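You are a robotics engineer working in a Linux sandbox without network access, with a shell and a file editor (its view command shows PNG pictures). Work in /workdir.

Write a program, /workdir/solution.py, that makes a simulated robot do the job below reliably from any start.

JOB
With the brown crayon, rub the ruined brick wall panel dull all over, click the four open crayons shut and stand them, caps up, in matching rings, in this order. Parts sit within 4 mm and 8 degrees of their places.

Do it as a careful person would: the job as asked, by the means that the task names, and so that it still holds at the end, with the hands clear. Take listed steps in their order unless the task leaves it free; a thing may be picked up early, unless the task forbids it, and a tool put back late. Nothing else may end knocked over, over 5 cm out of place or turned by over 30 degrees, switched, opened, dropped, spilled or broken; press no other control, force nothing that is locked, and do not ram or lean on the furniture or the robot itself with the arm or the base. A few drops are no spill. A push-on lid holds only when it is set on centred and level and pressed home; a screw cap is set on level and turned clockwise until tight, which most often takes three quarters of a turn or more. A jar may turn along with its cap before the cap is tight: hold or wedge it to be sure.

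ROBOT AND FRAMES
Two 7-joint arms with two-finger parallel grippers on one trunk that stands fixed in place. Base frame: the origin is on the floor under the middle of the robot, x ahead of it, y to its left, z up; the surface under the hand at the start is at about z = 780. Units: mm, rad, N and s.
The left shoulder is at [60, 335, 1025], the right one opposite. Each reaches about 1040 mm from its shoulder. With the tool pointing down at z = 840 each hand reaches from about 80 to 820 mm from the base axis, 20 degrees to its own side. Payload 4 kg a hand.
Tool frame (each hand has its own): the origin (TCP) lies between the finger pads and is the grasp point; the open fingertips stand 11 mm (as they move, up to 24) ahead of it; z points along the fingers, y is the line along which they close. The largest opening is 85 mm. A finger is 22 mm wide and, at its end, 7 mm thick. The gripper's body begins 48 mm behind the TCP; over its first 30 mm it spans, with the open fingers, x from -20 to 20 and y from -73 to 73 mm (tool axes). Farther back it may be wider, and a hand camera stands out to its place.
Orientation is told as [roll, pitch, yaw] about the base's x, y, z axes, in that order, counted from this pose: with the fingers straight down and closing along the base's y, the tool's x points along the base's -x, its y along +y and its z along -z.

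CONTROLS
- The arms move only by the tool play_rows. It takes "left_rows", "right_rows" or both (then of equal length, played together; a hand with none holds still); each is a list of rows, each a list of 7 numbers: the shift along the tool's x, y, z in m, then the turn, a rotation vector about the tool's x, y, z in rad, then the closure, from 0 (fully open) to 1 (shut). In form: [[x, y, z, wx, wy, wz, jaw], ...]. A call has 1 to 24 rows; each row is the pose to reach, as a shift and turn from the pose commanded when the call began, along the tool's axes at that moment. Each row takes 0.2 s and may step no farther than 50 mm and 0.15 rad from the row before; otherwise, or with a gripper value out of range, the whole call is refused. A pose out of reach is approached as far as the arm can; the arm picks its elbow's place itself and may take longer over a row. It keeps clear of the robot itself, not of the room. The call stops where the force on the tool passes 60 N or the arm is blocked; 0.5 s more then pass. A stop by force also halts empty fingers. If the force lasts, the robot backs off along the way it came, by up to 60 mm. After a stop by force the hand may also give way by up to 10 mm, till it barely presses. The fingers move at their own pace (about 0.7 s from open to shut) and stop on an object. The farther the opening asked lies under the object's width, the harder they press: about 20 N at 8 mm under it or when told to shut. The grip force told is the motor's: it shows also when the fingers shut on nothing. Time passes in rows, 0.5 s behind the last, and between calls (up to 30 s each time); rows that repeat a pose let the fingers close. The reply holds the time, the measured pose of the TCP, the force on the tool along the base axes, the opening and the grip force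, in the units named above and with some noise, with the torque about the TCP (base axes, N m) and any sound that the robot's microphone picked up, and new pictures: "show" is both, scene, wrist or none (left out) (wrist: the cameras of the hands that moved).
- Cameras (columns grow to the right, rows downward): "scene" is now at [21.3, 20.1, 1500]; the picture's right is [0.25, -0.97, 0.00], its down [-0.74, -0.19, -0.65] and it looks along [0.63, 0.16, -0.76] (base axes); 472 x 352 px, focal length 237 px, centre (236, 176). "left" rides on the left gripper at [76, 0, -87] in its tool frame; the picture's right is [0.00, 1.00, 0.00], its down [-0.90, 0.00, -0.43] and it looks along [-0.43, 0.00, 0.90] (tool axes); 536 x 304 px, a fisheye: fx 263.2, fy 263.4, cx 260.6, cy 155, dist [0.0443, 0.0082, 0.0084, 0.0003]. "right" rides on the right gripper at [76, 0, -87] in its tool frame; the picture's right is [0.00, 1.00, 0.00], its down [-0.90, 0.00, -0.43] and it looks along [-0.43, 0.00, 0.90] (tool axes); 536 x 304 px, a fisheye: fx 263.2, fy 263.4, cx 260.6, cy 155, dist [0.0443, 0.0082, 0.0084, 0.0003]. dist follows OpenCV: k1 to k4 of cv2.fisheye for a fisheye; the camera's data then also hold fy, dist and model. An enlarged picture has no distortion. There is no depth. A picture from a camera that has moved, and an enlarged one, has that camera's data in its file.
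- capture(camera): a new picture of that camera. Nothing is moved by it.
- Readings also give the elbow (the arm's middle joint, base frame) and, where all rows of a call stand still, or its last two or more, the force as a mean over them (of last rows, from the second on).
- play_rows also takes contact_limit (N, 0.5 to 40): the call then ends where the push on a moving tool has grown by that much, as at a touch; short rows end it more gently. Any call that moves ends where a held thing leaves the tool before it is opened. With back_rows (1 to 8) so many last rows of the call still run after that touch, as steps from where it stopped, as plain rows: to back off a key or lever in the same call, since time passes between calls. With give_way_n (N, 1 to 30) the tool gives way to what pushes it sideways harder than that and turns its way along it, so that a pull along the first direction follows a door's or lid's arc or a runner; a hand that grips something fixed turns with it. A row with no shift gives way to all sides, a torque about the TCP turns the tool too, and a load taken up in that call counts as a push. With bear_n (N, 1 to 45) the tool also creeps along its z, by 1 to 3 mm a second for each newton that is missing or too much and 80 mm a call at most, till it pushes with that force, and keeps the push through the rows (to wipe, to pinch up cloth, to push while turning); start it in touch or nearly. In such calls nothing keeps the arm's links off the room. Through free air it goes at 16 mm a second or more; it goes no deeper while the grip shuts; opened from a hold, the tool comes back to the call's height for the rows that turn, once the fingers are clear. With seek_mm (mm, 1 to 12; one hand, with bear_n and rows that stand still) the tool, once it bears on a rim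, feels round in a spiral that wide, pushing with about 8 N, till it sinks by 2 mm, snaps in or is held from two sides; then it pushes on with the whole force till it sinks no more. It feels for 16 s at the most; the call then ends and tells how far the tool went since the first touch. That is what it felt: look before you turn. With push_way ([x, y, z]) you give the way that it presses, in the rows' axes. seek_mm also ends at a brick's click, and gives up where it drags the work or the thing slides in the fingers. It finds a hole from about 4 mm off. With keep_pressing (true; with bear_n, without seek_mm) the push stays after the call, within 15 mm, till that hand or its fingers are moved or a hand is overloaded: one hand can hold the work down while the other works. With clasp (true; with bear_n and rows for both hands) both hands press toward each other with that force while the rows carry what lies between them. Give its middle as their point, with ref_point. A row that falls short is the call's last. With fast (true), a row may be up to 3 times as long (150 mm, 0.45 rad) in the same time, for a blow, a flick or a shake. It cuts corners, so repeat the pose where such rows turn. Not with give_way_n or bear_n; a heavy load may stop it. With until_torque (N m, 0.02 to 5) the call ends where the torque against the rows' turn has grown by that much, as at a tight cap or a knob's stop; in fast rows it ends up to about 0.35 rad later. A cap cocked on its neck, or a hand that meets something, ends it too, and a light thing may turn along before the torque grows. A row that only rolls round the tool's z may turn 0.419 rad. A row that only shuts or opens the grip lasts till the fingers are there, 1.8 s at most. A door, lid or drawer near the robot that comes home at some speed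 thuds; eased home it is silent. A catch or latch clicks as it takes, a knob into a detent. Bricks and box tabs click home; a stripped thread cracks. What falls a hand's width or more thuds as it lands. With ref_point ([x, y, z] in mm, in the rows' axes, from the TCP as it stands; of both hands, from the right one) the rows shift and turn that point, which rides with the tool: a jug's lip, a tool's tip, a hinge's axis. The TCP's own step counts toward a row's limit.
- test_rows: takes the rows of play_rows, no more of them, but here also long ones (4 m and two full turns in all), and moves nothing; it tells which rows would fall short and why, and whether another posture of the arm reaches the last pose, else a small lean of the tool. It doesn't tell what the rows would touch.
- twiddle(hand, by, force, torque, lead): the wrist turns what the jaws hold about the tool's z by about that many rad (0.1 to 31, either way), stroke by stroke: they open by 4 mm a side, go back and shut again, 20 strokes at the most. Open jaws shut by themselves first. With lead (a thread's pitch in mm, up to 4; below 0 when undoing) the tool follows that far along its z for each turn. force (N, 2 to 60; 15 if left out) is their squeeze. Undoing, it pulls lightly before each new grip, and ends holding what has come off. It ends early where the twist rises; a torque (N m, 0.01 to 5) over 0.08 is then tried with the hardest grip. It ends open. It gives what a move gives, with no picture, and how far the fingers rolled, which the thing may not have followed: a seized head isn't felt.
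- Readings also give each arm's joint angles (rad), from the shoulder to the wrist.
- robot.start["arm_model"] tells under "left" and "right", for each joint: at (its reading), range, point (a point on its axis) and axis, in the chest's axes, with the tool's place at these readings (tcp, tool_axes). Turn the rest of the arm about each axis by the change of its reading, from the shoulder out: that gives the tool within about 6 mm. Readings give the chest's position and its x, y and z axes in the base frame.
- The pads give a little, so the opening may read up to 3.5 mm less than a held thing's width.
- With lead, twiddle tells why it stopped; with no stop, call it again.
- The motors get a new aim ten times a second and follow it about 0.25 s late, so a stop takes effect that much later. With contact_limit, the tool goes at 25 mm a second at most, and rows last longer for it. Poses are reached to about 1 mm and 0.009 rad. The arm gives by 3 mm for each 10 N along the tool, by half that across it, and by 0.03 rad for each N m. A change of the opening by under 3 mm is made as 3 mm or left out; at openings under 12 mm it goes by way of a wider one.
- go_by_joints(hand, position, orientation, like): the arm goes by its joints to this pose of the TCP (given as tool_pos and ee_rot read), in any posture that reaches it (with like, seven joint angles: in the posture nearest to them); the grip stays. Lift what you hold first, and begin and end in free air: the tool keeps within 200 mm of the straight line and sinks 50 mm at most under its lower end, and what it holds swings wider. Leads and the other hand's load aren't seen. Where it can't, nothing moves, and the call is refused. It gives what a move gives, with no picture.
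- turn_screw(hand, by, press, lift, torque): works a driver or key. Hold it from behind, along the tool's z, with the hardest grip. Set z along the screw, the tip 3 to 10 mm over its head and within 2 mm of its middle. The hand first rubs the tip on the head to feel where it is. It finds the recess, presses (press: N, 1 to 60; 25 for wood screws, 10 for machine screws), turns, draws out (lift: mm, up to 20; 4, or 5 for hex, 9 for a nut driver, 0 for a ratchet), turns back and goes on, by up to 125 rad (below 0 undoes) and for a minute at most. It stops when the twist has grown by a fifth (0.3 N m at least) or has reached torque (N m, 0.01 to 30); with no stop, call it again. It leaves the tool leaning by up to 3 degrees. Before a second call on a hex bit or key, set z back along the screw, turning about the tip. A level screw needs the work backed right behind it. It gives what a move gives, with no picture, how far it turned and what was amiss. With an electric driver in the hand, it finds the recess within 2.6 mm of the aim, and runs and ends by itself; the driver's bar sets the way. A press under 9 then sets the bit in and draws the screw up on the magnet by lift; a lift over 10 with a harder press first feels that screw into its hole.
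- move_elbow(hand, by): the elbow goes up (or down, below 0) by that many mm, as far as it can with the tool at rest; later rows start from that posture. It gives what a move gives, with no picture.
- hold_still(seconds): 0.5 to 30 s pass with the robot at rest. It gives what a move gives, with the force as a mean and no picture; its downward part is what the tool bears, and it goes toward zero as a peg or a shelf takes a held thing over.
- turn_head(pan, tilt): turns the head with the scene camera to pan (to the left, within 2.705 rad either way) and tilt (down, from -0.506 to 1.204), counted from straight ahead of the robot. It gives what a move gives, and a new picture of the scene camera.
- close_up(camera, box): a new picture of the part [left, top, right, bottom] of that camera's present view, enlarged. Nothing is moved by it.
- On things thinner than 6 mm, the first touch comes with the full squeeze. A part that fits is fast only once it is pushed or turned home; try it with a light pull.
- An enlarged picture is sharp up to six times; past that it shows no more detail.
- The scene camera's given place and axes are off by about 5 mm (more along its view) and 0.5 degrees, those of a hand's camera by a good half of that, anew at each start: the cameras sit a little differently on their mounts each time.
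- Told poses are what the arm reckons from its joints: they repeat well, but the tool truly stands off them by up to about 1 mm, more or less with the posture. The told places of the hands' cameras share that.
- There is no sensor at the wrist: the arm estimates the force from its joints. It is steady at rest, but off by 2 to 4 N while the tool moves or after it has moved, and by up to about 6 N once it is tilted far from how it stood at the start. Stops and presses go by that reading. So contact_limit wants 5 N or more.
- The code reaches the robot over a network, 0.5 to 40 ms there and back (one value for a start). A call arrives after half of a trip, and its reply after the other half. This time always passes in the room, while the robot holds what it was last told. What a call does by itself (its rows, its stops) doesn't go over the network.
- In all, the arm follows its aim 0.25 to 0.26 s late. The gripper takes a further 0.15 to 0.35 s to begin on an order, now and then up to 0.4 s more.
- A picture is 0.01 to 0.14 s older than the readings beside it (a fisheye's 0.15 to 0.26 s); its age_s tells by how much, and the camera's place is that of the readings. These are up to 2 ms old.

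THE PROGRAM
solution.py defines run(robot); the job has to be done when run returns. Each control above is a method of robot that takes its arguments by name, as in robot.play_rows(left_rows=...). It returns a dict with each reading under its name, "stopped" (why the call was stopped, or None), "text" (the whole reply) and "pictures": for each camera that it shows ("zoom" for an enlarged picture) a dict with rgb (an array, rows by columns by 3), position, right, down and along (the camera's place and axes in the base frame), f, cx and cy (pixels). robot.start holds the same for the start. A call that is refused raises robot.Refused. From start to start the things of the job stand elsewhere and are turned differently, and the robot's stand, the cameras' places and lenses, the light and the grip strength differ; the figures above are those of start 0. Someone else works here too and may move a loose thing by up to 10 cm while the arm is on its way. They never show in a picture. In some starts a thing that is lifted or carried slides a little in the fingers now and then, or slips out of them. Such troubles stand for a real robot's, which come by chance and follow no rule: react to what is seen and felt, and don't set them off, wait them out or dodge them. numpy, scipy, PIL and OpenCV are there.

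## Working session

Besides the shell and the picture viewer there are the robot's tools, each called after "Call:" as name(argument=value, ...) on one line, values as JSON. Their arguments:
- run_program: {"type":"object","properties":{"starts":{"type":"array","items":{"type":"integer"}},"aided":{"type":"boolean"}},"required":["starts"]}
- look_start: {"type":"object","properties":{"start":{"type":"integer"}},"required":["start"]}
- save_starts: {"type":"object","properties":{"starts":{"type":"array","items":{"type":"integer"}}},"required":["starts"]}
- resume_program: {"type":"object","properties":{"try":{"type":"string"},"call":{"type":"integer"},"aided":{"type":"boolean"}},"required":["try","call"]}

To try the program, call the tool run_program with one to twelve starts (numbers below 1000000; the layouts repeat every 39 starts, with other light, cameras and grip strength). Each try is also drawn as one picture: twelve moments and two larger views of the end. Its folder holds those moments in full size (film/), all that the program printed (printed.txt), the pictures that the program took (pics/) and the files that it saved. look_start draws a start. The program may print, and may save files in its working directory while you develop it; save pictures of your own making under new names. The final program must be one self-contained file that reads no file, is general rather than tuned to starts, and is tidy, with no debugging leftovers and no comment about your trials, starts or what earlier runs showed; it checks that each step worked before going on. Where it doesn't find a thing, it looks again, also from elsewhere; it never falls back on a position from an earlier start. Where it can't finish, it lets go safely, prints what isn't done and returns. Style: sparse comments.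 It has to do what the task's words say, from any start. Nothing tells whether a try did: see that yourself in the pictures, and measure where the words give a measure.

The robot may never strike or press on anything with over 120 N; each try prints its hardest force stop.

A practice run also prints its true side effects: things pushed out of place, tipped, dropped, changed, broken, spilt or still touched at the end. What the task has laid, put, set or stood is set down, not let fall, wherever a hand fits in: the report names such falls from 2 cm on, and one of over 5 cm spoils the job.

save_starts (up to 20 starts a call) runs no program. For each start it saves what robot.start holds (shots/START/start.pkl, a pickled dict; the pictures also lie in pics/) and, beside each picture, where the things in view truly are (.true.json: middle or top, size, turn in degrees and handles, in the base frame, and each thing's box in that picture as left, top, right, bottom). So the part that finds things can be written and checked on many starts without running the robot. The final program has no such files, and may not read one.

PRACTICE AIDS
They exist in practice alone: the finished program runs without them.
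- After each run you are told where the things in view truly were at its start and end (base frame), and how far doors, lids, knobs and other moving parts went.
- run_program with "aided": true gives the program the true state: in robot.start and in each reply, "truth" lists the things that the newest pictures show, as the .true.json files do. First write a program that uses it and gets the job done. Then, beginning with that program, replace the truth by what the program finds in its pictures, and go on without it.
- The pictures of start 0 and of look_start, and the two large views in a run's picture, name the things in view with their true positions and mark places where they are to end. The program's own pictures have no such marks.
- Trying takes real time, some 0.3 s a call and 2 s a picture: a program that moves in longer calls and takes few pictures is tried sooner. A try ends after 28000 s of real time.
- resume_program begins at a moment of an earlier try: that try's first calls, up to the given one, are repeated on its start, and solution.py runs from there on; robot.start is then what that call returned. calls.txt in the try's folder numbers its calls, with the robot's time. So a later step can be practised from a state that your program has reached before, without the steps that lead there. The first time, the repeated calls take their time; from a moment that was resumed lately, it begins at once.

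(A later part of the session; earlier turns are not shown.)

```bash
cd /workdir && wc -l src/*.py dev/*.py && cat src/a_geometry.py src/b_vision.py
```

```text
  160 src/a_geometry.py
  372 src/b_vision.py
   90 src/c_things.py
  217 src/d_hand.py
  540 src/e_job.py
   94 dev/base.py
   28 dev/d1.py
   27 dev/dbg.py
   21 dev/e1.py
   43 dev/e2.py
   56 dev/e3.py
   59 dev/e4.py
   75 dev/e5.py
   42 dev/e6.py
   14 dev/e7.py
   41 dev/e8.py
  130 dev/log.py
 2009 total
"""Rub the brick panel with the brown crayon, cap the four crayons and stand them in their rings."""
import itertools
import math
from dataclasses import dataclass, replace

import cv2
import numpy as np
from scipy.optimize import least_squares
from scipy.spatial.transform import Rotation

X, Y, UP = np.eye(3)
COLOURS = ('brown', 'yellow', 'green', 'red')

# Heights in the base frame and sizes of the things, in mm.
TABLE, MAT = 780.0, 786.0
PANEL_HALF, PANEL_TOP = (73.0, 55.0), MAT + 7
STAND_TOP, RING_PITCH, RING_RADII = MAT + 48, 50.0, (9.3, 17.0)
RADIUS = 7.5
BENCH = (250.0, 870.0, -480.0, 480.0)
KNOB_END, SHOULDER, CAP_HALF = -61.0, 35.5, 20.0

# In the tool's axes, in mm.
FINGERTIP = 23.5
PAD_MIDDLE = np.array([0.0, 0.0, 15.0])
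CAMERA = np.array([76.0, 0.0, -87.0])


class Trouble(Exception):
    """A step did not go as it should and has to be tried again."""


def unit(v):
    return np.asarray(v, float) / np.linalg.norm(v)


def turn(vector):
    return Rotation.from_rotvec(vector).as_matrix()


def level(angle):
    return np.array([math.cos(angle), math.sin(angle), 0.0])


def bearing(v):
    return math.atan2(v[1], v[0])


def flat(v):
    return np.array([v[0], v[1], 0.0])


def apart(a, b):
    return float(np.linalg.norm(np.asarray(a) - b))


def angle_between(a, b):
    return math.acos(np.clip(unit(a) @ unit(b), -1, 1))


def frame(x, toward):
    """Axes with x as given and z as near to toward as it can be."""
    y = unit(np.cross(toward, x))
    return np.column_stack([unit(x), y, np.cross(unit(x), y)])


def pointing_down(yaw):
    return frame(-level(yaw), -UP)


def ramp(v, zero, one):
    return np.clip((v - zero) / (one - zero), 0, 1)


@dataclass
class Rod:
    """A crayon ('open' or 'shut') or a 'cap'; its axis points to the tip or the cap's mouth."""
    colour: str
    kind: str
    centre: np.ndarray
    axis: np.ndarray

    @property
    def name(self):
        return self.colour + (' cap' if self.kind == 'cap' else ' crayon')

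    @property
    def span(self):
        if self.kind == 'cap':
            return -CAP_HALF, CAP_HALF
        if self.kind == 'shut':
            return KNOB_END, SHOULDER + 2 * CAP_HALF
        return KNOB_END, 70.5 if self.colour == 'brown' else 56.5

    @property
    def sections(self):
        """(from, to, radius, tint) along the axis."""
        back, front = self.span
        if self.kind == 'cap':
            return [(back, front, RADIUS, self.colour)]
        body = [(back, -43.0, 7.15, self.colour), (-35.0, SHOULDER, RADIUS, 'white')]
        if self.kind == 'shut':
            return body + [(SHOULDER, front, RADIUS, self.colour)]
        return body + [(42.5, 56.5, 5.0, self.colour)]

    @property
    def ends(self):
        """(place, way, radius) of each end but the wax, which may stand out more or less."""
        ends = [(self.span[0], -1, self.sections[0][2]), (self.span[1], 1, RADIUS)]
        return ends[:1] if self.kind == 'open' else ends

    @property
    def marks(self):
        """(place, way, radius) of each border between white and colour; the white lies that way."""
        if self.kind == 'cap':
            return []
        white_neck = self.kind == 'open' and self.colour != 'brown'
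        return [(-43.0, 1, 7.3), (-40.0, -1, RADIUS), (-35.0, 1, RADIUS),
                (42.5, -1, 5.5) if white_neck else (SHOULDER, -1, RADIUS)]

    @property
    def upright(self):
        return abs(self.axis[2]) > 0.7

    def at(self, s):
        return self.centre + np.multiply.outer(s, self.axis)

    def points(self, count=2):
        return self.at(np.linspace(*self.span, count))

    def distance(self, other):
        return np.linalg.norm(self.points(20)[:, None] - other.points(20), axis=-1).min()

    def carried(self, R, p):
        return replace(self, centre=R @ self.centre + p, axis=R @ self.axis)

    def hand_pose(self, s, point, axis, fingers):
        """For a rod in the tool's axes: the tool's pose that brings its place s to the point, along axis."""
        R = frame(axis, fingers) @ frame(self.axis, UP).T
        return point - R @ self.at(s), R


@dataclass
class Panel:
    centre: np.ndarray
    angle: float
    half: tuple = PANEL_HALF

    def at(self, u, v):
        """Point of the top: u runs to the robot's left, v away from the robot."""
        return (self.centre + np.multiply.outer(u, level(self.angle))
                + np.multiply.outer(v, level(self.angle - math.pi / 2)))

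    def holds(self, point):
        return np.all(np.abs((turn(-self.angle * UP) @ (point - self.centre))[:2]) < self.half)


@dataclass
class Stand:
    centre: np.ndarray
    rings: dict


# ---------------------------------------------------------------- pictures

class View:
    """A picture together with its camera."""

    def __init__(self, picture, shift=0.0, gains=1.0):
        self.data = picture
        self.rgb = np.float32(np.asarray(picture['rgb']) / 255 * gains)
        self.eye = np.asarray(picture['position'], float) + shift
        self.axes = np.array([picture[k] for k in ('right', 'down', 'along')], float)
        self.tints = {}

    def pixel(self, points):
        return project(self.data, (points - self.eye) @ self.axes.T)

    def sees(self, points, margin=2):
        uv = self.pixel(points)
        return np.all((uv >= margin) & (uv <= np.array(self.rgb.shape[1::-1]) - 1 - margin), -1)

    def sample(self, image, points):
        uv = self.pixel(points).astype(np.float32)
        count = uv[..., 0].size
        grid = np.resize(uv, (-(-count // 512), 512, 2))
        values = cv2.remap(image, grid, None, cv2.INTER_LINEAR)
        return values.reshape(-1, *image.shape[2:])[:count].reshape(uv.shape[:-1] + image.shape[2:])

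    def tint(self, name):
        """How much each pixel is of that colour, from 0 to 1."""
        if not self.tints:
            hue, sat, val = cv2.split(cv2.cvtColor(cv2.GaussianBlur(self.rgb, (0, 0), 0.6), cv2.COLOR_RGB2HSV))
            hue = (hue + 180) % 360 - 180
            lit = ramp(val, 0.04, 0.10)
            window = 2 * int(30 * self.data['f'] / max(self.eye[2] - MAT, 150)) + 1
            ground_sat, ground_val = (cv2.medianBlur(np.uint8(255 * np.clip(c, 0, 1)), min(window, 201)) / 255
                                      for c in (sat, val))
            dim = np.float32(ramp(val / np.where(ground_sat > 0.15, ground_val + 0.01, np.percentile(val, 97)), 0.78, 0.6))
            self.tints = {
                'red': ramp(hue, -15, -5) * ramp(hue, 22, 15) * ramp(sat, 0.50, 0.66) * lit,
                'yellow': ramp(hue, 34, 40) * ramp(hue, 64, 56) * ramp(sat, 0.46, 0.60) * ramp(val, 0.25, 0.4),
                'green': ramp(hue, 55, 65) * ramp(hue, 130, 110) * ramp(sat, 0.25, 0.42) * lit,
                'brown': ramp(hue, 15, 22) * ramp(hue, 56, 47) * ramp(sat, 0.16, 0.28) * dim * lit,
                'white': ramp(sat, 0.30, 0.18) * ramp(val, 0.32, 0.5),
                'brick': ramp(hue, -15, -5) * ramp(hue, 33, 26) * ramp(sat, 0.15, 0.28) * lit,
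                'warm': ramp(hue, -15, -5) * ramp(hue, 62, 52) * ramp(sat, 0.09, 0.24) * lit,
                'dark': ramp(val, 0.5, 0.35) * ramp(sat, 0.4, 0.25),
                'light': np.log(val + 0.04),
                'pale': np.log(val * (1 - sat) + 0.04),
            }
        return self.tints[name]

    def shade(self, name, points):
        return self.sample(self.tint(name), points)

    def spots(self, name, z, size, area, count):
        """The places at height z, within area, where most of that colour gathers."""
        grid = level_grid(area, z, size / 6)
        mass = cv2.GaussianBlur(self.shade(name, grid), (0, 0), 2)
        return [grid[k] for k in peaks(mass - 0.7 * cv2.GaussianBlur(mass, (0, 0), 7), count)]

    def floor(self, point):
        """Height of what a thing at that point lies on: the dark mat or the table."""
        ring = flat(point) + MAT * UP + np.array([25 * level(a) for a in np.arange(0, 6.28, 0.1)])
        ring = ring[self.sees(ring)]
        return MAT if len(ring) and self.shade('dark', ring).mean() > 0.25 else TABLE

    def bare(self, points):
        """Whether nothing but even, light table shows at these points."""
        colours = self.sample(self.rgb, points)
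        usual = np.median(colours, axis=0)
        return self.sees(points).all() and usual[0] > 0.35 and np.abs(colours - usual).max() < 0.2


def level_grid(area, z, step):
    x, y = np.meshgrid(np.arange(area[0], area[1], step), np.arange(area[2], area[3], step))
    return np.stack([x, y, np.full(x.shape, z)], -1)


def peaks(values, count):
    found = map(tuple, np.argwhere((values == cv2.dilate(values, np.ones((7, 7)))) & (values > 0.12)))
    return sorted(found, key=lambda k: -values[k])[:count]


def white_gains(view):
    """Gains that make the grid lines of the mat grey."""
    light = view.rgb.max(2)
    ground = cv2.morphologyEx(light, cv2.MORPH_OPEN, np.ones((9, 9)))
    lines = view.rgb[(ground < 0.35) & (light > ground + 0.15) & (light < 0.95)]
    if len(lines) < 300:
        return 1.0
    return 1 / np.clip(np.median(lines / lines.mean(1, keepdims=True), 0), 0.85, 1.15)


def project(camera, points):
    """Pixels of points given in the camera's axes."""
    x, y, z = np.moveaxis(points, -1, 0)
    if camera.get('model') == 'fisheye':
        r = np.maximum(np.hypot(x, y), 1e-9)
        t = np.arctan2(r, z)
        scale = t * np.polyval([*camera['dist'][::-1], 1], t * t) / r
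    else:
        scale = 1 / np.maximum(z, 1.0)
    return np.stack([camera['cx'] + camera['f'] * x * scale,
                     camera['cy'] + camera.get('fy', camera['f']) * y * scale], -1)


def climb(score, x, steps, rounds=4):
    """Maximise score by coordinate steps that halve from round to round."""
    x, steps = np.array(x, float), np.array(steps, float)
    best = score(x)
    for _ in range(rounds):
        for _ in range(10):
            trials = [x + sign * step for step in np.diag(steps) for sign in (1, -1)]
            scores = [score(t) for t in trials]
            if max(scores) <= best:
                break
            best, x = max(scores), trials[int(np.argmax(scores))]
        steps /= 2
    return best, x


def fit_edges(views, outline, spread, reaches, feature=lambda view: view.rgb):
    """Fit a model's outline to the edges in the views.

    outline(x, view) gives points, outward normals and half-runs along the edge; x starts at zero and
    spread tells how far it may go. Returns x and the share of the outline that lies on an edge.
    """
    x = np.zeros(len(spread))
    for reach in reaches:
        offsets = np.linspace(-reach, reach, 41)
        found = []
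        for view in views:
            points, normals, runs = outline(x, view)
            probes = (points[:, None, None] + offsets[:, None, None] * normals[:, None, None]
                      + np.linspace(-1, 1, 7)[:, None] * runs[:, None, None])
            profile = view.sample(feature(view), probes).mean(2).reshape(len(points), len(offsets), -1)
            rise = np.linalg.norm(profile[:, 4:] - profile[:, :-4], axis=-1) * (1 - 0.5 * (offsets[2:-2] / reach) ** 2)
            rise = cv2.GaussianBlur(rise, (5, 1), 1)
            k = np.clip(rise.argmax(1), 1, rise.shape[1] - 2)
            before, peak, after = (rise[np.arange(len(k)), k + d] for d in (-1, 0, 1))
            bend = np.minimum(before - 2 * peak + after, -1e-6)
            offset = offsets[k + 2] + np.clip((before - after) / (2 * bend), -1, 1) * reach / 20
            weight = np.sqrt(ramp(np.ptp(profile, axis=1).max(1), 0.03, 0.2)) * view.sees(probes).all((1, 2))
            along = view.pixel(points + runs) - view.pixel(points - runs)
            across = along[:, ::-1] * [1, -1] / np.linalg.norm(along, axis=1, keepdims=True)
            per_mm = view.data['f'] / np.linalg.norm(points - view.eye, axis=1, keepdims=True)
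            found.append((view, view.pixel(points + offset[:, None] * normals), across / per_mm, weight))

        def misses(x):
            return np.concatenate([((v.pixel(outline(x, v)[0]) - uv) * n).sum(1) for v, uv, n, _ in found])

        weights = np.concatenate([w for *_, w in found])

        def residuals(x):
            miss = misses(x) / (reach / 8)
            return np.r_[weights * np.sign(miss) * np.sqrt(np.log1p(miss ** 2)), x / spread]

        x = least_squares(residuals, x, x_scale=spread, max_nfev=15).x
    return x, float(np.mean((np.abs(misses(x)) < reach / 3) * (weights > 0.4)))


def finger_shift(view, p, R, gap):
    """Where the hand's camera truly sits, in the tool's axes, from the outline of the open pads."""
    rows = []
    for side in (1, -1):
        face = side * gap / 2
        rows += [([9.2, face + side * d, 9.1], [0.84, 0, 0.54], [0, 0.6, 0]) for d in (1.5, 3, 4.5, 6)]
        rows += [([d, face, 9.8], [0, -side, 0], [1, 0, 0]) for d in (-6, -3, 0, 3, 6)]
        rows += [([-11, face, d], [0, -side, 0], [0, 0, 1]) for d in (3, 0, -3, -6, -9)]
    points, normals, runs = (np.array(column, float) @ R.T for column in zip(*rows))
    points += p

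    def contrast(x):
        inner, outer = (view.sample(view.rgb, points - R @ x + d * normals).sum(1) for d in (-0.8, 0.8))
        return np.minimum(outer - inner, 0.6).mean()

    start = max(itertools.product(range(-6, 7), range(-4, 5), (-3, 0, 3)), key=lambda x: contrast(np.array(x)))
    x, share = fit_edges([view], lambda x, _: (points - R @ (start + x), normals, runs), [4.0] * 3, (2.0, 1.2))
    return start + x, share


# ---------------------------------------------------------------- crayons and caps

def facing(rod, eye):
    """Unit vectors across the rod: toward the eye, and to the side as the eye sees it."""
    side = unit(np.cross(rod.axis, eye - rod.centre))
    return np.cross(side, rod.axis), side


def end_arc(rod, eye, s, way, radius, angles):
    near, side = facing(rod, eye)
    if way * rod.axis @ (eye - rod.at(s)) > 0:
        near = -near
    cos, sin = np.cos(angles)[:, None], np.sin(angles)[:, None]
    return rod.at(s) + radius * (cos * near + sin * side), cos * side - sin * near


def section_scores(view, rod, margin, hidden=(0, 0)):
    """For each section: how much more of its colour shows on it than beside it, apart from a hidden stretch."""
    near, side = facing(rod, view.eye)
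    angles = np.linspace(-1.0, 1.0, 6)
    ring = np.cos(angles)[:, None] * near + np.sin(angles)[:, None] * side
    scores = []
    for a, b, radius, tint in rod.sections:
        s = np.linspace(a + 0.7, b - 0.7, 24)
        s = s[(s <= hidden[0]) | (s >= hidden[1])]
        if len(s) < 2:
            continue
        s = s[np.linspace(0, len(s) - 1, 12).astype(int)]
        flanks = [rod.at(s) + way * (radius + margin) * side for way in (1, -1)]
        for end, way, _ in rod.ends:
            if rod.kind == 'cap' and not hidden[0] < end < hidden[1]:
                flanks += [end_arc(rod, view.eye, end + way * d * margin, way, radius, angles)[0] for d in (0.5, 1)]
        points = np.vstack([*(rod.at(s)[:, None] + radius * ring), *flanks])
        shade, light = view.shade(tint, points), view.shade('light', points)
        low, high = np.sort(light[:72])[[10, -11]]
        beside = (shade[72:] * ramp(light[72:] - high, 0.3, 0.1) * ramp(low - light[72:], 0.5, 0.2)).reshape(-1, 12).mean(1)
        scores.append((tint, shade[:72].mean() - (0.1 if tint == 'white' else 0.5) * (beside.mean() + beside.max())))
    return scores


def mark_scores(view, rod, width, hidden=(0, 0)):
    """For each mark in view: how much paler its white side is."""
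    marks = np.array([mark for mark in rod.marks if not hidden[0] < mark[0] < hidden[1]]).reshape(-1, 3, 1)
    if not len(marks):
        return []
    near, side = facing(rod, view.eye)
    s = marks[:, 0] + marks[:, 1] * min(width, 2.2) * np.array([0.5, 1.0, -0.5, -1.0])
    fan = np.array([near, 0.92 * near + 0.4 * side, 0.92 * near - 0.4 * side])
    points = rod.at(s)[:, :, None] + marks[:, 2, None, None] * fan
    pale = view.shade('pale', points).mean(2)
    return list(np.clip(pale @ [1, 1, -1, -1] / 1.2, -1, 1)[view.sees(points).all((1, 2))])


def likeness(view, rod, margin):
    scores = [score for _, score in section_scores(view, rod, margin)]
    marks = mark_scores(view, rod, margin + 0.5)
    if marks:
        scores.append(np.mean(marks))
    return (np.mean(scores) + min(scores)) / 2


def rod_outline(rod, eye, hidden=(0, 0)):
    """The rod's silhouette and the border of its white barrel, apart from a hidden stretch."""
    near, side = facing(rod, eye)
    s, radius = np.array([(s, r) for a, b, r, _ in rod.sections for s in np.arange(a + 3, b - 2, 2.5)
                          if not hidden[0] < s < hidden[1]]).reshape(-1, 2).T
    lean = (radius / (near @ (eye - rod.centre)))[:, None]
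    parts = [(rod.at(s) + radius[:, None] * (way * side * np.sqrt(1 - lean ** 2) + lean * near),
              np.tile(way * side, (len(s), 1)), np.tile(1.2 * rod.axis, (len(s), 1))) for way in (1, -1)]
    arcs = [(s, way, radius - 0.8) for s, way, radius in rod.ends]
    arcs += [(s, 0, radius) for s, _, radius in rod.marks]
    for s, way, radius in arcs:
        if not hidden[0] < s < hidden[1]:
            points, runs = end_arc(rod, eye, s, way, radius, np.linspace(-0.6, 0.6, 5))
            parts.append((points, np.tile(rod.axis, (5, 1)), 0.7 * runs))
    return [np.vstack(column) for column in zip(*parts)]


def fit_held(held, p, R, views, search=True):
    """Where a rod sits in the fingers of the hand at p, R; the first view is that hand's own."""
    def pinch(rod):
        return (PAD_MIDDLE - rod.centre) @ rod.axis

    def posed(rod, x):
        """x: slide, sink and tip between the pads, then shift and swing across them."""
        sink = np.cross(rod.axis, Y)
        axis = turn((x[2] * Y + x[4] * sink) / 50) @ rod.axis
        return replace(rod, axis=axis, centre=rod.at(pinch(rod)) + x[1] * sink + x[3] * Y + (x[0] - pinch(rod)) * axis)

    def behind(rod, clear):
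        s = pinch(rod)
        return (-99, s + clear) if rod.axis[0] > 0 else (s - clear, 99)

    def hidden(rod, view):
        if view is views[0] and rod.kind != 'cap':
            return pinch(rod) - 12, pinch(rod) + 12
        return behind(rod, 9 if view is views[0] else 12)

    def score(x, rod, width):
        rod = posed(rod, x)
        seen = rod.carried(R, p)
        coloured = [value for view in views for tint, value in section_scores(view, seen, width, behind(rod, 12))
                    if tint != 'white']
        marks = [value for view in views for value in mark_scores(view, seen, width, behind(rod, 12))]
        return np.mean([np.mean(values) for values in (coloured or [0.0], marks) if values])

    def biased(x, width):
        return score([*x, 0, 0], held, width) - 0.01 * np.linalg.norm(x * np.array([0.5, 3, 1.5]))

    held = replace(held, centre=held.centre * [1, 0, 1], axis=unit(held.axis * [1, 0, 1]))
    if search:
        starts = sorted(itertools.product(range(-18, 19, 3), (0,), range(-20, 21, 5)), key=lambda x: -biased(x, 3.0))
        _, x = max((climb(lambda x: biased(x, 1.5), x, [1.5] * 3, 3) for x in starts[:3] + [(0, 0, 0)]),
                   key=lambda t: t[0])
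        held = posed(held, [*x, 0, 0])
    x, _ = fit_edges(views, lambda x, v: rod_outline(posed(held, x).carried(R, p), v.eye, hidden(held, v)),
                     [2.0, 0.7, 1.0, 0.7, 0.7], (2.0, 1.2), lambda view: np.sqrt(view.rgb))
    return score(x, held, 1.5), posed(held, x)


def groove_side(view, cap):
    """Above zero where the picture shows the groove by the end that the axis points to."""
    near, side = facing(cap, view.eye)
    angles = np.linspace(-1.0, 1.0, 15)
    ring = RADIUS * (np.cos(angles)[:, None] * near + np.sin(angles)[:, None] * side)
    depths = []
    for way in (1, -1):
        s = way * np.arange(12.0, 18.6, 0.125)
        light = np.log(view.sample(view.rgb, cap.at(s)[:, None] + ring).sum(-1) + 0.05)
        dip = np.minimum(light[:-16], light[16:]) - light[8:-8]
        depths.append(np.median(dip, axis=1).max())
    return depths[0] - depths[1]


def lying_places(view, area, model):
    """Places and headings at which the model's sections best match the picture, as seen from above."""
    grid = level_grid(area, MAT + RADIUS, 2.0)
    shades = {tint: view.shade(tint, grid) for *_, tint in model.sections}
    patch = level_grid((-84, 85, -84, 85), 0.0, 2.0)
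    headings = np.radians(np.arange(0, 180, 10) if model.kind == 'cap' else np.arange(0, 360, 4))
    matches = []
    for heading in headings:
        s, t = patch @ level(heading), np.abs(patch @ level(heading + math.pi / 2))
        scores = []
        for a, b, radius, tint in model.sections:
            beyond = np.abs(s - (a + b) / 2) - (b - a) / 2
            outside = np.maximum(beyond, t - radius)
            on, off = outside < -0.5, (outside > 1.5) & (outside < 6) & ((beyond < 0) | (model.kind == 'cap'))
            kernel = on / on.sum() - (0.2 if tint == 'white' else 1.5) * off / off.sum()
            scores.append(cv2.filter2D(shades[tint], -1, kernel, borderType=cv2.BORDER_CONSTANT))
        matches.append((np.mean(scores, 0) + np.min(scores, 0)) / 2)
    best, which = np.max(matches, 0), np.argmax(matches, 0)
    return [(grid[k], headings[which[k]]) for k in peaks(best, 7)]


def find_rods(view, area, colour, kind, panel=None):
    """Likely resting places of that crayon or cap within the area, each with its score."""
    def posed(spot, height, axis):
        z = (PANEL_TOP if panel and panel.holds(spot) else view.floor(spot)) + height
        return Rod(colour, kind, spot + (view.eye - spot) * (z - spot[2]) / (view.eye[2] - spot[2]), axis)

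    def nudged(rod, x):
        along = X if rod.upright else rod.axis
        return replace(rod, centre=rod.centre + x[0] * along + x[1] * np.cross(UP, along),
                       axis=turn(x[2] / rod.span[1] * UP) @ rod.axis)

    rods = [posed(spot, RADIUS, level(heading)) for spot, heading in lying_places(view, area, Rod(colour, kind, X, X))]
    if kind == 'cap':
        rods += [posed(spot, CAP_HALF, -UP) for spot in view.spots(colour, MAT + CAP_HALF, 15, area, 14)]
    found = []
    for rod in rods:
        def rough(x):
            return likeness(view, nudged(rod, x), 3.0)

        _, x = climb(rough, max(([s, 0, 0] for s in range(-10, 11, 2)), key=rough), [2] * 3, 2)
        score, x = climb(lambda x: sum(likeness(view, nudged(rod, x), m) for m in (0.7, 2)) / 2, x, [1] * 3, 3)
        rod = nudged(rod, x)
        if kind == 'cap' and not rod.upright:
            score -= max(barrel_beyond(view, rod, way) for way in (1, -1))
            if groove_side(view, rod) < 0:
                rod.axis = -rod.axis
        found.append((score, rod))
    return found


def barrel_beyond(view, cap, way):
    """Above zero where a would-be cap runs on into a white barrel with a coloured far end."""
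    white = view.shade('white', cap.at(way * np.linspace(28, 70, 15)) + RADIUS * UP).mean()
    far = view.shade(cap.colour, cap.at(way * np.linspace(75, 120, 15)) + RADIUS * UP).mean()
    return ramp(white, 0.5, 0.75) * ramp(far, 0.05, 0.2)
```

```bash
cd /workdir && cat src/c_things.py src/d_hand.py
```

```text
# ---------------------------------------------------------------- panel and stand

def panel_outline(panel, eye):
    """Silhouette of the panel: the foot of the sides that face the eye, else the edge of the top."""
    parts = []
    t = np.linspace(-0.85, 0.85, 14)
    for u, v in ((1, 0), (-1, 0), (0, 1), (0, -1)):
        points = panel.at(panel.half[0] * (u + t * abs(v)), panel.half[1] * (v + t * abs(u)))
        normal = panel.at(u, v) - panel.centre
        if normal @ (eye - points[0]) > 0:
            points[:, 2] = MAT
        parts.append((points, np.tile(normal, (len(t), 1)), np.tile(3 * np.cross(UP, normal), (len(t), 1))))
    return [np.vstack(column) for column in zip(*parts)]


def panel_likeness(view, panel, margin):
    u, v = np.meshgrid(*(np.linspace(-h + 3, h - 3, 13) for h in panel.half))
    points, normals, _ = panel_outline(panel, view.eye)
    inner, outer = (view.shade('warm', points + d * normals).mean() for d in (-margin, margin))
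    return min(1.0, view.shade('brick', panel.at(u, v)).mean() / 0.35) * (inner - outer)


def shifted(panel, x):
    return replace(panel, centre=panel.centre + [x[0], x[1], 0], angle=panel.angle + x[2] / 80)


def fit_panel(view, panel):
    panel = shifted(panel, climb(lambda x: panel_likeness(view, shifted(panel, x), 4), [0] * 3, [4] * 3, 2)[1])
    x, _ = fit_edges([view], lambda x, _: panel_outline(shifted(panel, x), view.eye), [5.0] * 3, (5, 3),
                     lambda v: v.tint('warm'))
    panel = shifted(panel, x)
    return panel_likeness(view, panel, 3), panel


def find_panel(view, area):
    found = []
    for spot in view.spots('brick', PANEL_TOP, 90, area, 3):
        start = Panel(spot, 0.0)
        _, x = max((climb(lambda x: panel_likeness(view, shifted(start, x), 12), [0, 0, 80 * angle], [12] * 3, 2)
                    for angle in np.radians(np.arange(0, 180, 20))), key=lambda t: t[0])
        score, panel = fit_panel(view, shifted(start, x))
        quarters = round(panel.angle / (math.pi / 2)) - 1
        half = PANEL_HALF[::-1] if quarters % 2 else PANEL_HALF
        found.append((score, Panel(panel.centre, panel.angle - quarters * math.pi / 2, half)))
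    return found


def ring_outline(centres, radius=RING_RADII[1]):
    normals = np.array([level(a) for a in np.linspace(0, 2 * math.pi, 32, endpoint=False)] * len(centres))
    return np.repeat(centres, 32, 0) + radius * normals, normals, np.cross(UP, normals)


def ring_likeness(view, centre, colour):
    on, off = (ring_outline([centre], r)[0] for r in (13.0, 20.5))
    if colour != 'brown':
        return view.shade(colour, on).mean() - view.shade(colour, off).mean()
    dark, light = (view.sample(view.rgb, points).max(1) for points in (on, off))
    return ramp(dark / (light + 0.01), 0.9, 0.65).mean()


def find_stand(view, area):
    def corners(x):
        reach = RING_PITCH / math.sqrt(2)
        return np.array([[x[0], x[1], STAND_TOP] + reach * level(x[2] / 35 + k * math.pi / 2) for k in range(4)])

    def score(x, order):
        return np.mean([ring_likeness(view, centre, colour) for centre, colour in zip(corners(x), order)])

    trials = []
    for spot in view.spots('green', STAND_TOP, 45, area, 4):
        _, (gx, gy) = climb(lambda x: ring_likeness(view, [*x, STAND_TOP], 'green'), spot[:2], [6, 6], 3)
        for angle in np.radians(np.arange(0, 360, 10)):
            x = [*([gx, gy] - RING_PITCH / math.sqrt(2) * level(angle)[:2]), 35 * angle]
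            for rest in itertools.permutations(('brown', 'yellow', 'red')):
                trials.append((score(x, ('green', *rest)), x, ('green', *rest)))
    if not trials:
        return []
    _, x, order = max(trials, key=lambda t: t[0])
    _, x = climb(lambda x: score(x, order), x, [2, 2, 2], 2)
    x += fit_edges([view], lambda d, _: ring_outline(corners(x + d)), [4.0] * 3, (4, 2.5))[0]
    return [(score(x, order), Stand(corners(x).mean(0), dict(zip(order, corners(x)))))]


def fit_ring(view, centre, colour):
    _, x = climb(lambda x: ring_likeness(view, centre + [*x, 0], colour) - 0.004 * np.hypot(*x), [0, 0], [3, 3], 2)
    centre = centre + [*x, 0]
    x, _ = fit_edges([view], lambda x, _: ring_outline([centre + x]), [3.0, 3.0, 0.7], (4, 2.5))
    return ring_likeness(view, centre + x, colour), centre + x


# ---------------------------------------------------------------- one arm

def straight(start, end, step=35.0):
    """Poses from start (left out) to end, in steps that a row may take."""
    (p, R), (q, S) = start, end
    twist = Rotation.from_matrix(R.T @ S).as_rotvec()
    n = max(1, math.ceil(apart(p, q) / step), math.ceil(np.linalg.norm(twist) / 0.12))
    return [(p + (q - p) * k / n, R @ turn(twist * k / n)) for k in range(1, n + 1)]


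def yaw_and_lean(R):
    cross = np.cross(-UP, R[:, 2])
    lean = cross * angle_between(-UP, R[:, 2]) / max(np.linalg.norm(cross), 1e-9)
    return bearing(-turn(-lean) @ R[:, 0]), lean


class Hand:
    def __init__(self, job, name):
        self.job, self.name = job, name
        self.side = 1 if name == 'left' else -1
        self.shoulder = np.array([60.0, 335.0 * self.side, 1025.0])
        self.jaw = 0.0
        self.held = None
        self.lens = job.readings['pictures'][name]
        self.camera_shift, self.gains = np.zeros(3), 1.0

    def reading(self, key):
        return np.array(self.job.readings[f'{self.name}_{key}'], float)

    @property
    def pos(self):
        return self.reading('tool_pos')

    @property
    def rot(self):
        return Rotation.from_euler('xyz', self.reading('ee_rot')).as_matrix() @ pointing_down(0)

    @property
    def pose(self):
        return self.pos, self.rot

    @property
    def gap(self):
        return float(self.reading('finger_gap'))

    @property
    def rod(self):
        """What the hand holds, in the base frame."""
        return self.held.carried(self.rot, self.pos)

    def rows(self, poses):
        p, R = self.pose
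        return {self.name + '_rows': [
            [float(v) for v in (*(R.T @ (q - p) / 1000), *Rotation.from_matrix(R.T @ S).as_rotvec(), self.jaw)]
            for q, S in poses]}

    def play(self, poses, **options):
        for k in range(0, len(poses), 24):
            part = poses[k:k + 24]
            reply = self.job.call('play_rows', **self.rows(part), **options)
            self.job.check_holds()
            if reply['stopped'] and 'contact_limit' in options:
                break
            strayed = apart(self.pos, part[-1][0]) > 12 or np.trace(self.rot.T @ part[-1][1]) < 2.99
            if reply['stopped'] or (strayed and not options):
                raise Trouble(f'the {self.name} hand did not get there: {reply["stopped"] or "it fell short"}')
        return reply

    def move(self, p, R=None, step=25.0):
        path = straight(self.pose, (p, self.rot if R is None else R), step)
        self.play(path + path[-1:])

    def lift(self, height):
        """Straight up, also out of a push, during which the hand's aim lies deeper than the hand."""
        self.play(straight(self.pose, (self.pos + height * UP, self.rot), 12.0), show='none')

    def settle(self, p, R, within=0.5):
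        for _ in range(3):
            self.move(p, R, 10.0)
            if apart(self.pos, p) < within:
                break

    def feel(self, p, R, limit=5.0):
        """Go toward p until the hand meets something. Returns the reply; 'stopped' tells a touch."""
        return self.play(straight(self.pose, (p, R), 4.0), contact_limit=limit)

    def bear(self, poses, force, **options):
        return self.play(poses, bear_n=force, push_way=[float(v) for v in self.rot.T @ -UP], **options)

    def set_gap(self, gap):
        self.jaw = 1 - gap / 85
        self.play([self.pose] * 2)

    def windup(self, p, R):
        """How far the hand is turned from the end of the last joint's range, where the camera faces the shoulder."""
        outward = bearing(p - 300 * R[:, 2] - self.shoulder)
        return (self.side * (yaw_and_lean(R)[0] - outward) + 0.3) % (2 * math.pi) - 0.3

    def hull(self, gap=None):
        """Spheres (x, y, z, radius) around the hand and what it holds."""
        half = (max(self.gap, 85 * (1 - self.jaw)) if gap is None else gap) / 2
        spheres = [(0, way * (half + y), z, r) for way in (1, -1) for y, z, r in ((3, 12, 13), (12, -30, 22))]
        spheres += [(0, 0, z, 50) for z in (-95, -160, -230, -300)] + [(*(CAMERA + y * Y), 28) for y in (-30, 30)]
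        if self.held:
            spheres += [(*point, RADIUS) for point in self.held.points(6)]
        return np.array(spheres, float)

    def clearance(self, p, R, gap, target):
        """The room between the hand at that pose and the other hand or any thing but its target."""
        other = self.job.other(self)
        mine, theirs = self.hull(gap), other.hull()
        centres = mine[:, :3] @ R.T + p
        gaps = [np.linalg.norm(centres[:, None] - (theirs[:, :3] @ other.rot.T + other.pos), axis=-1) - theirs[:, 3]]
        for centre, radius, top in self.job.obstacles(target):
            beside = np.linalg.norm((centres - centre)[:, :2], axis=1) - radius
            gaps.append(np.hypot(np.maximum(beside, 0), np.maximum(centres[:, 2] - top, 0)))
        return (np.column_stack(gaps).min(1) - mine[:, 3]).min()

    def choose(self, options, poses, gap=None, target=None):
        """The first option whose poses are in reach and clear of everything, else the roomiest in reach."""
        rooms = [min(4.0, *(self.clearance(*pose, gap, target) for pose in poses(option))) for option in options]
        for k in np.argsort(np.negative(rooms), kind='stable'):
            if rooms[k] > -12 and self.reaches(*poses(options[k])):
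                return options[k]
        return None

    def clear_height(self, p, R, hull):
        """The lowest height at which the hand, turned so, passes over everything at p."""
        offsets = hull[:, :3] @ R.T
        floor = np.full(len(hull), MAT + 26)
        for centre, radius, top in self.job.obstacles():
            near = np.linalg.norm((p + offsets - centre)[:, :2], axis=1) < radius + hull[:, 3] + 15
            floor[near] = np.maximum(floor[near], top + 14)
        return (floor + hull[:, 3] - offsets[:, 2]).max()

    def route(self, p, R):
        """Corners of a way to p, R that passes over everything and turns the wrist within its range."""
        start, S = self.pose
        (yaw0, lean0), (yaw1, lean1) = yaw_and_lean(S), yaw_and_lean(R)
        wound = self.windup(start, S)
        wound += 2 * math.pi * round((math.pi - self.reading('joint angles')[6] - wound) / (2 * math.pi))
        yaw1 += 2 * math.pi * round((self.side * (self.windup(p, R) - wound) - (yaw1 - yaw0)) / (2 * math.pi))
        hull, way = self.hull(), []
        for t in np.linspace(0, 1, 25):
            q = start + t * (p - start)
            Q = turn(lean0 + t * (lean1 - lean0)) @ pointing_down(yaw0 + t * (yaw1 - yaw0))
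            way.append((q, Q, self.clear_height(q, Q, hull)))
        top = max(z for *_, z in way)
        ends = np.linspace(max(top, start[2]), max(top, p[2]), len(way))
        return [(flat(q) + z * UP, Q) for (q, Q, _), z in zip(way, ends)][::3] + [(p, R)]

    def reaches(self, *poses):
        if any(apart(p - 300 * R[:, 2], self.shoulder) > 830 for p, R in poses):
            return False
        reply = self.job.call('test_rows', **self.rows(self.route(*poses[0]) + list(poses[1:])))
        return 'every row is in reach' in reply['text'].lower()

    def travel(self, p, R):
        up, *over, down = self.route(p, R)
        path = straight(self.pose, up, 20.0) + [up]
        for pose in over:
            path += straight(path[-1], pose)
        self.play(path + path[-1:] + straight(path[-1], down, 20.0) + [down])

    def rest(self):
        """Out of the other hand's way."""
        if self.pos[1] * self.side < 290 or self.pos[0] > 420:
            p, R = np.array([370.0, 340.0 * self.side, 0.0]), pointing_down(self.side)
            self.travel(p + UP * (self.clear_height(p, R, self.hull()) if self.held else 930.0), R)

    def unwind(self):
        """Go by the joints to an easy posture, high up and to the side."""
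        like = [0.0, 0.0, 0.0, 1.55, 0.0, 1.6, 2.1]
        p, yaw = [400.0, 340.0 * self.side, 1080.0], float(self.side)
        try:
            self.job.call('go_by_joints', hand=self.name, position=p, orientation=[0.0, 0.0, yaw], like=like)
        except Trouble:
            self.travel(np.array(p), pointing_down(yaw))

    def view(self, points=None, margin=20.0):
        """A picture of the hand's camera: all of it, or enlarged around these points."""
        if points is None:
            picture = self.job.call('capture', camera=self.name)['pictures'][self.name]
        else:
            lens = self.lens
            size = np.array(lens['rgb'].shape[1::-1])
            axes = np.array([[0, 1, 0], [-0.903, 0, -0.431], [-0.431, 0, 0.903]])
            seen = ((np.reshape(points, (-1, 3)) - self.pos) @ self.rot - CAMERA - self.camera_shift) @ axes.T
            uv = project(lens, seen)
            half = min(np.ptp(uv, axis=0).max() / 2 + margin * lens['f'] / np.linalg.norm(seen, axis=1).min(), size[1] / 2)
            middle = np.clip((uv.min(0) + uv.max(0)) / 2, half, size - half)
            box = [int(v) for v in (*(middle - half), *(middle + half))]
            picture = self.job.call('close_up', camera=self.name, box=box)['pictures']['zoom']
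        return View(picture, self.rot @ self.camera_shift, self.gains)

    def hover(self, point, R, distance=200.0):
        """The pose from which the camera has the point well in view."""
        return point - R @ (CAMERA + distance * np.array([-0.35, 0, 0.937])), R

    def calibrate(self):
        for x, y in ((305, 150), (320, 250), (350, 60), (280, 200)):
            self.travel(np.array([x, y * self.side, 880.0]), pointing_down(0.15 * self.side))
            p, R = self.pose
            view = self.view(p + np.array([[11, 48, 11], [-11, -48, -12]]) @ R.T, 10)
            shift, share = finger_shift(view, p, R, self.gap)
            if share > 0.7:
                self.camera_shift = shift
                return

    def inspect(self, views=(), search=True):
        """Measure anew how the rod sits in the fingers; the first view has to be this hand's own."""
        score, held = fit_held(self.held, *self.pose, views or [self.view(self.rod.points(), 22)], search)
        if score > 0.25:
            self.held = held
        return score > 0.25
```

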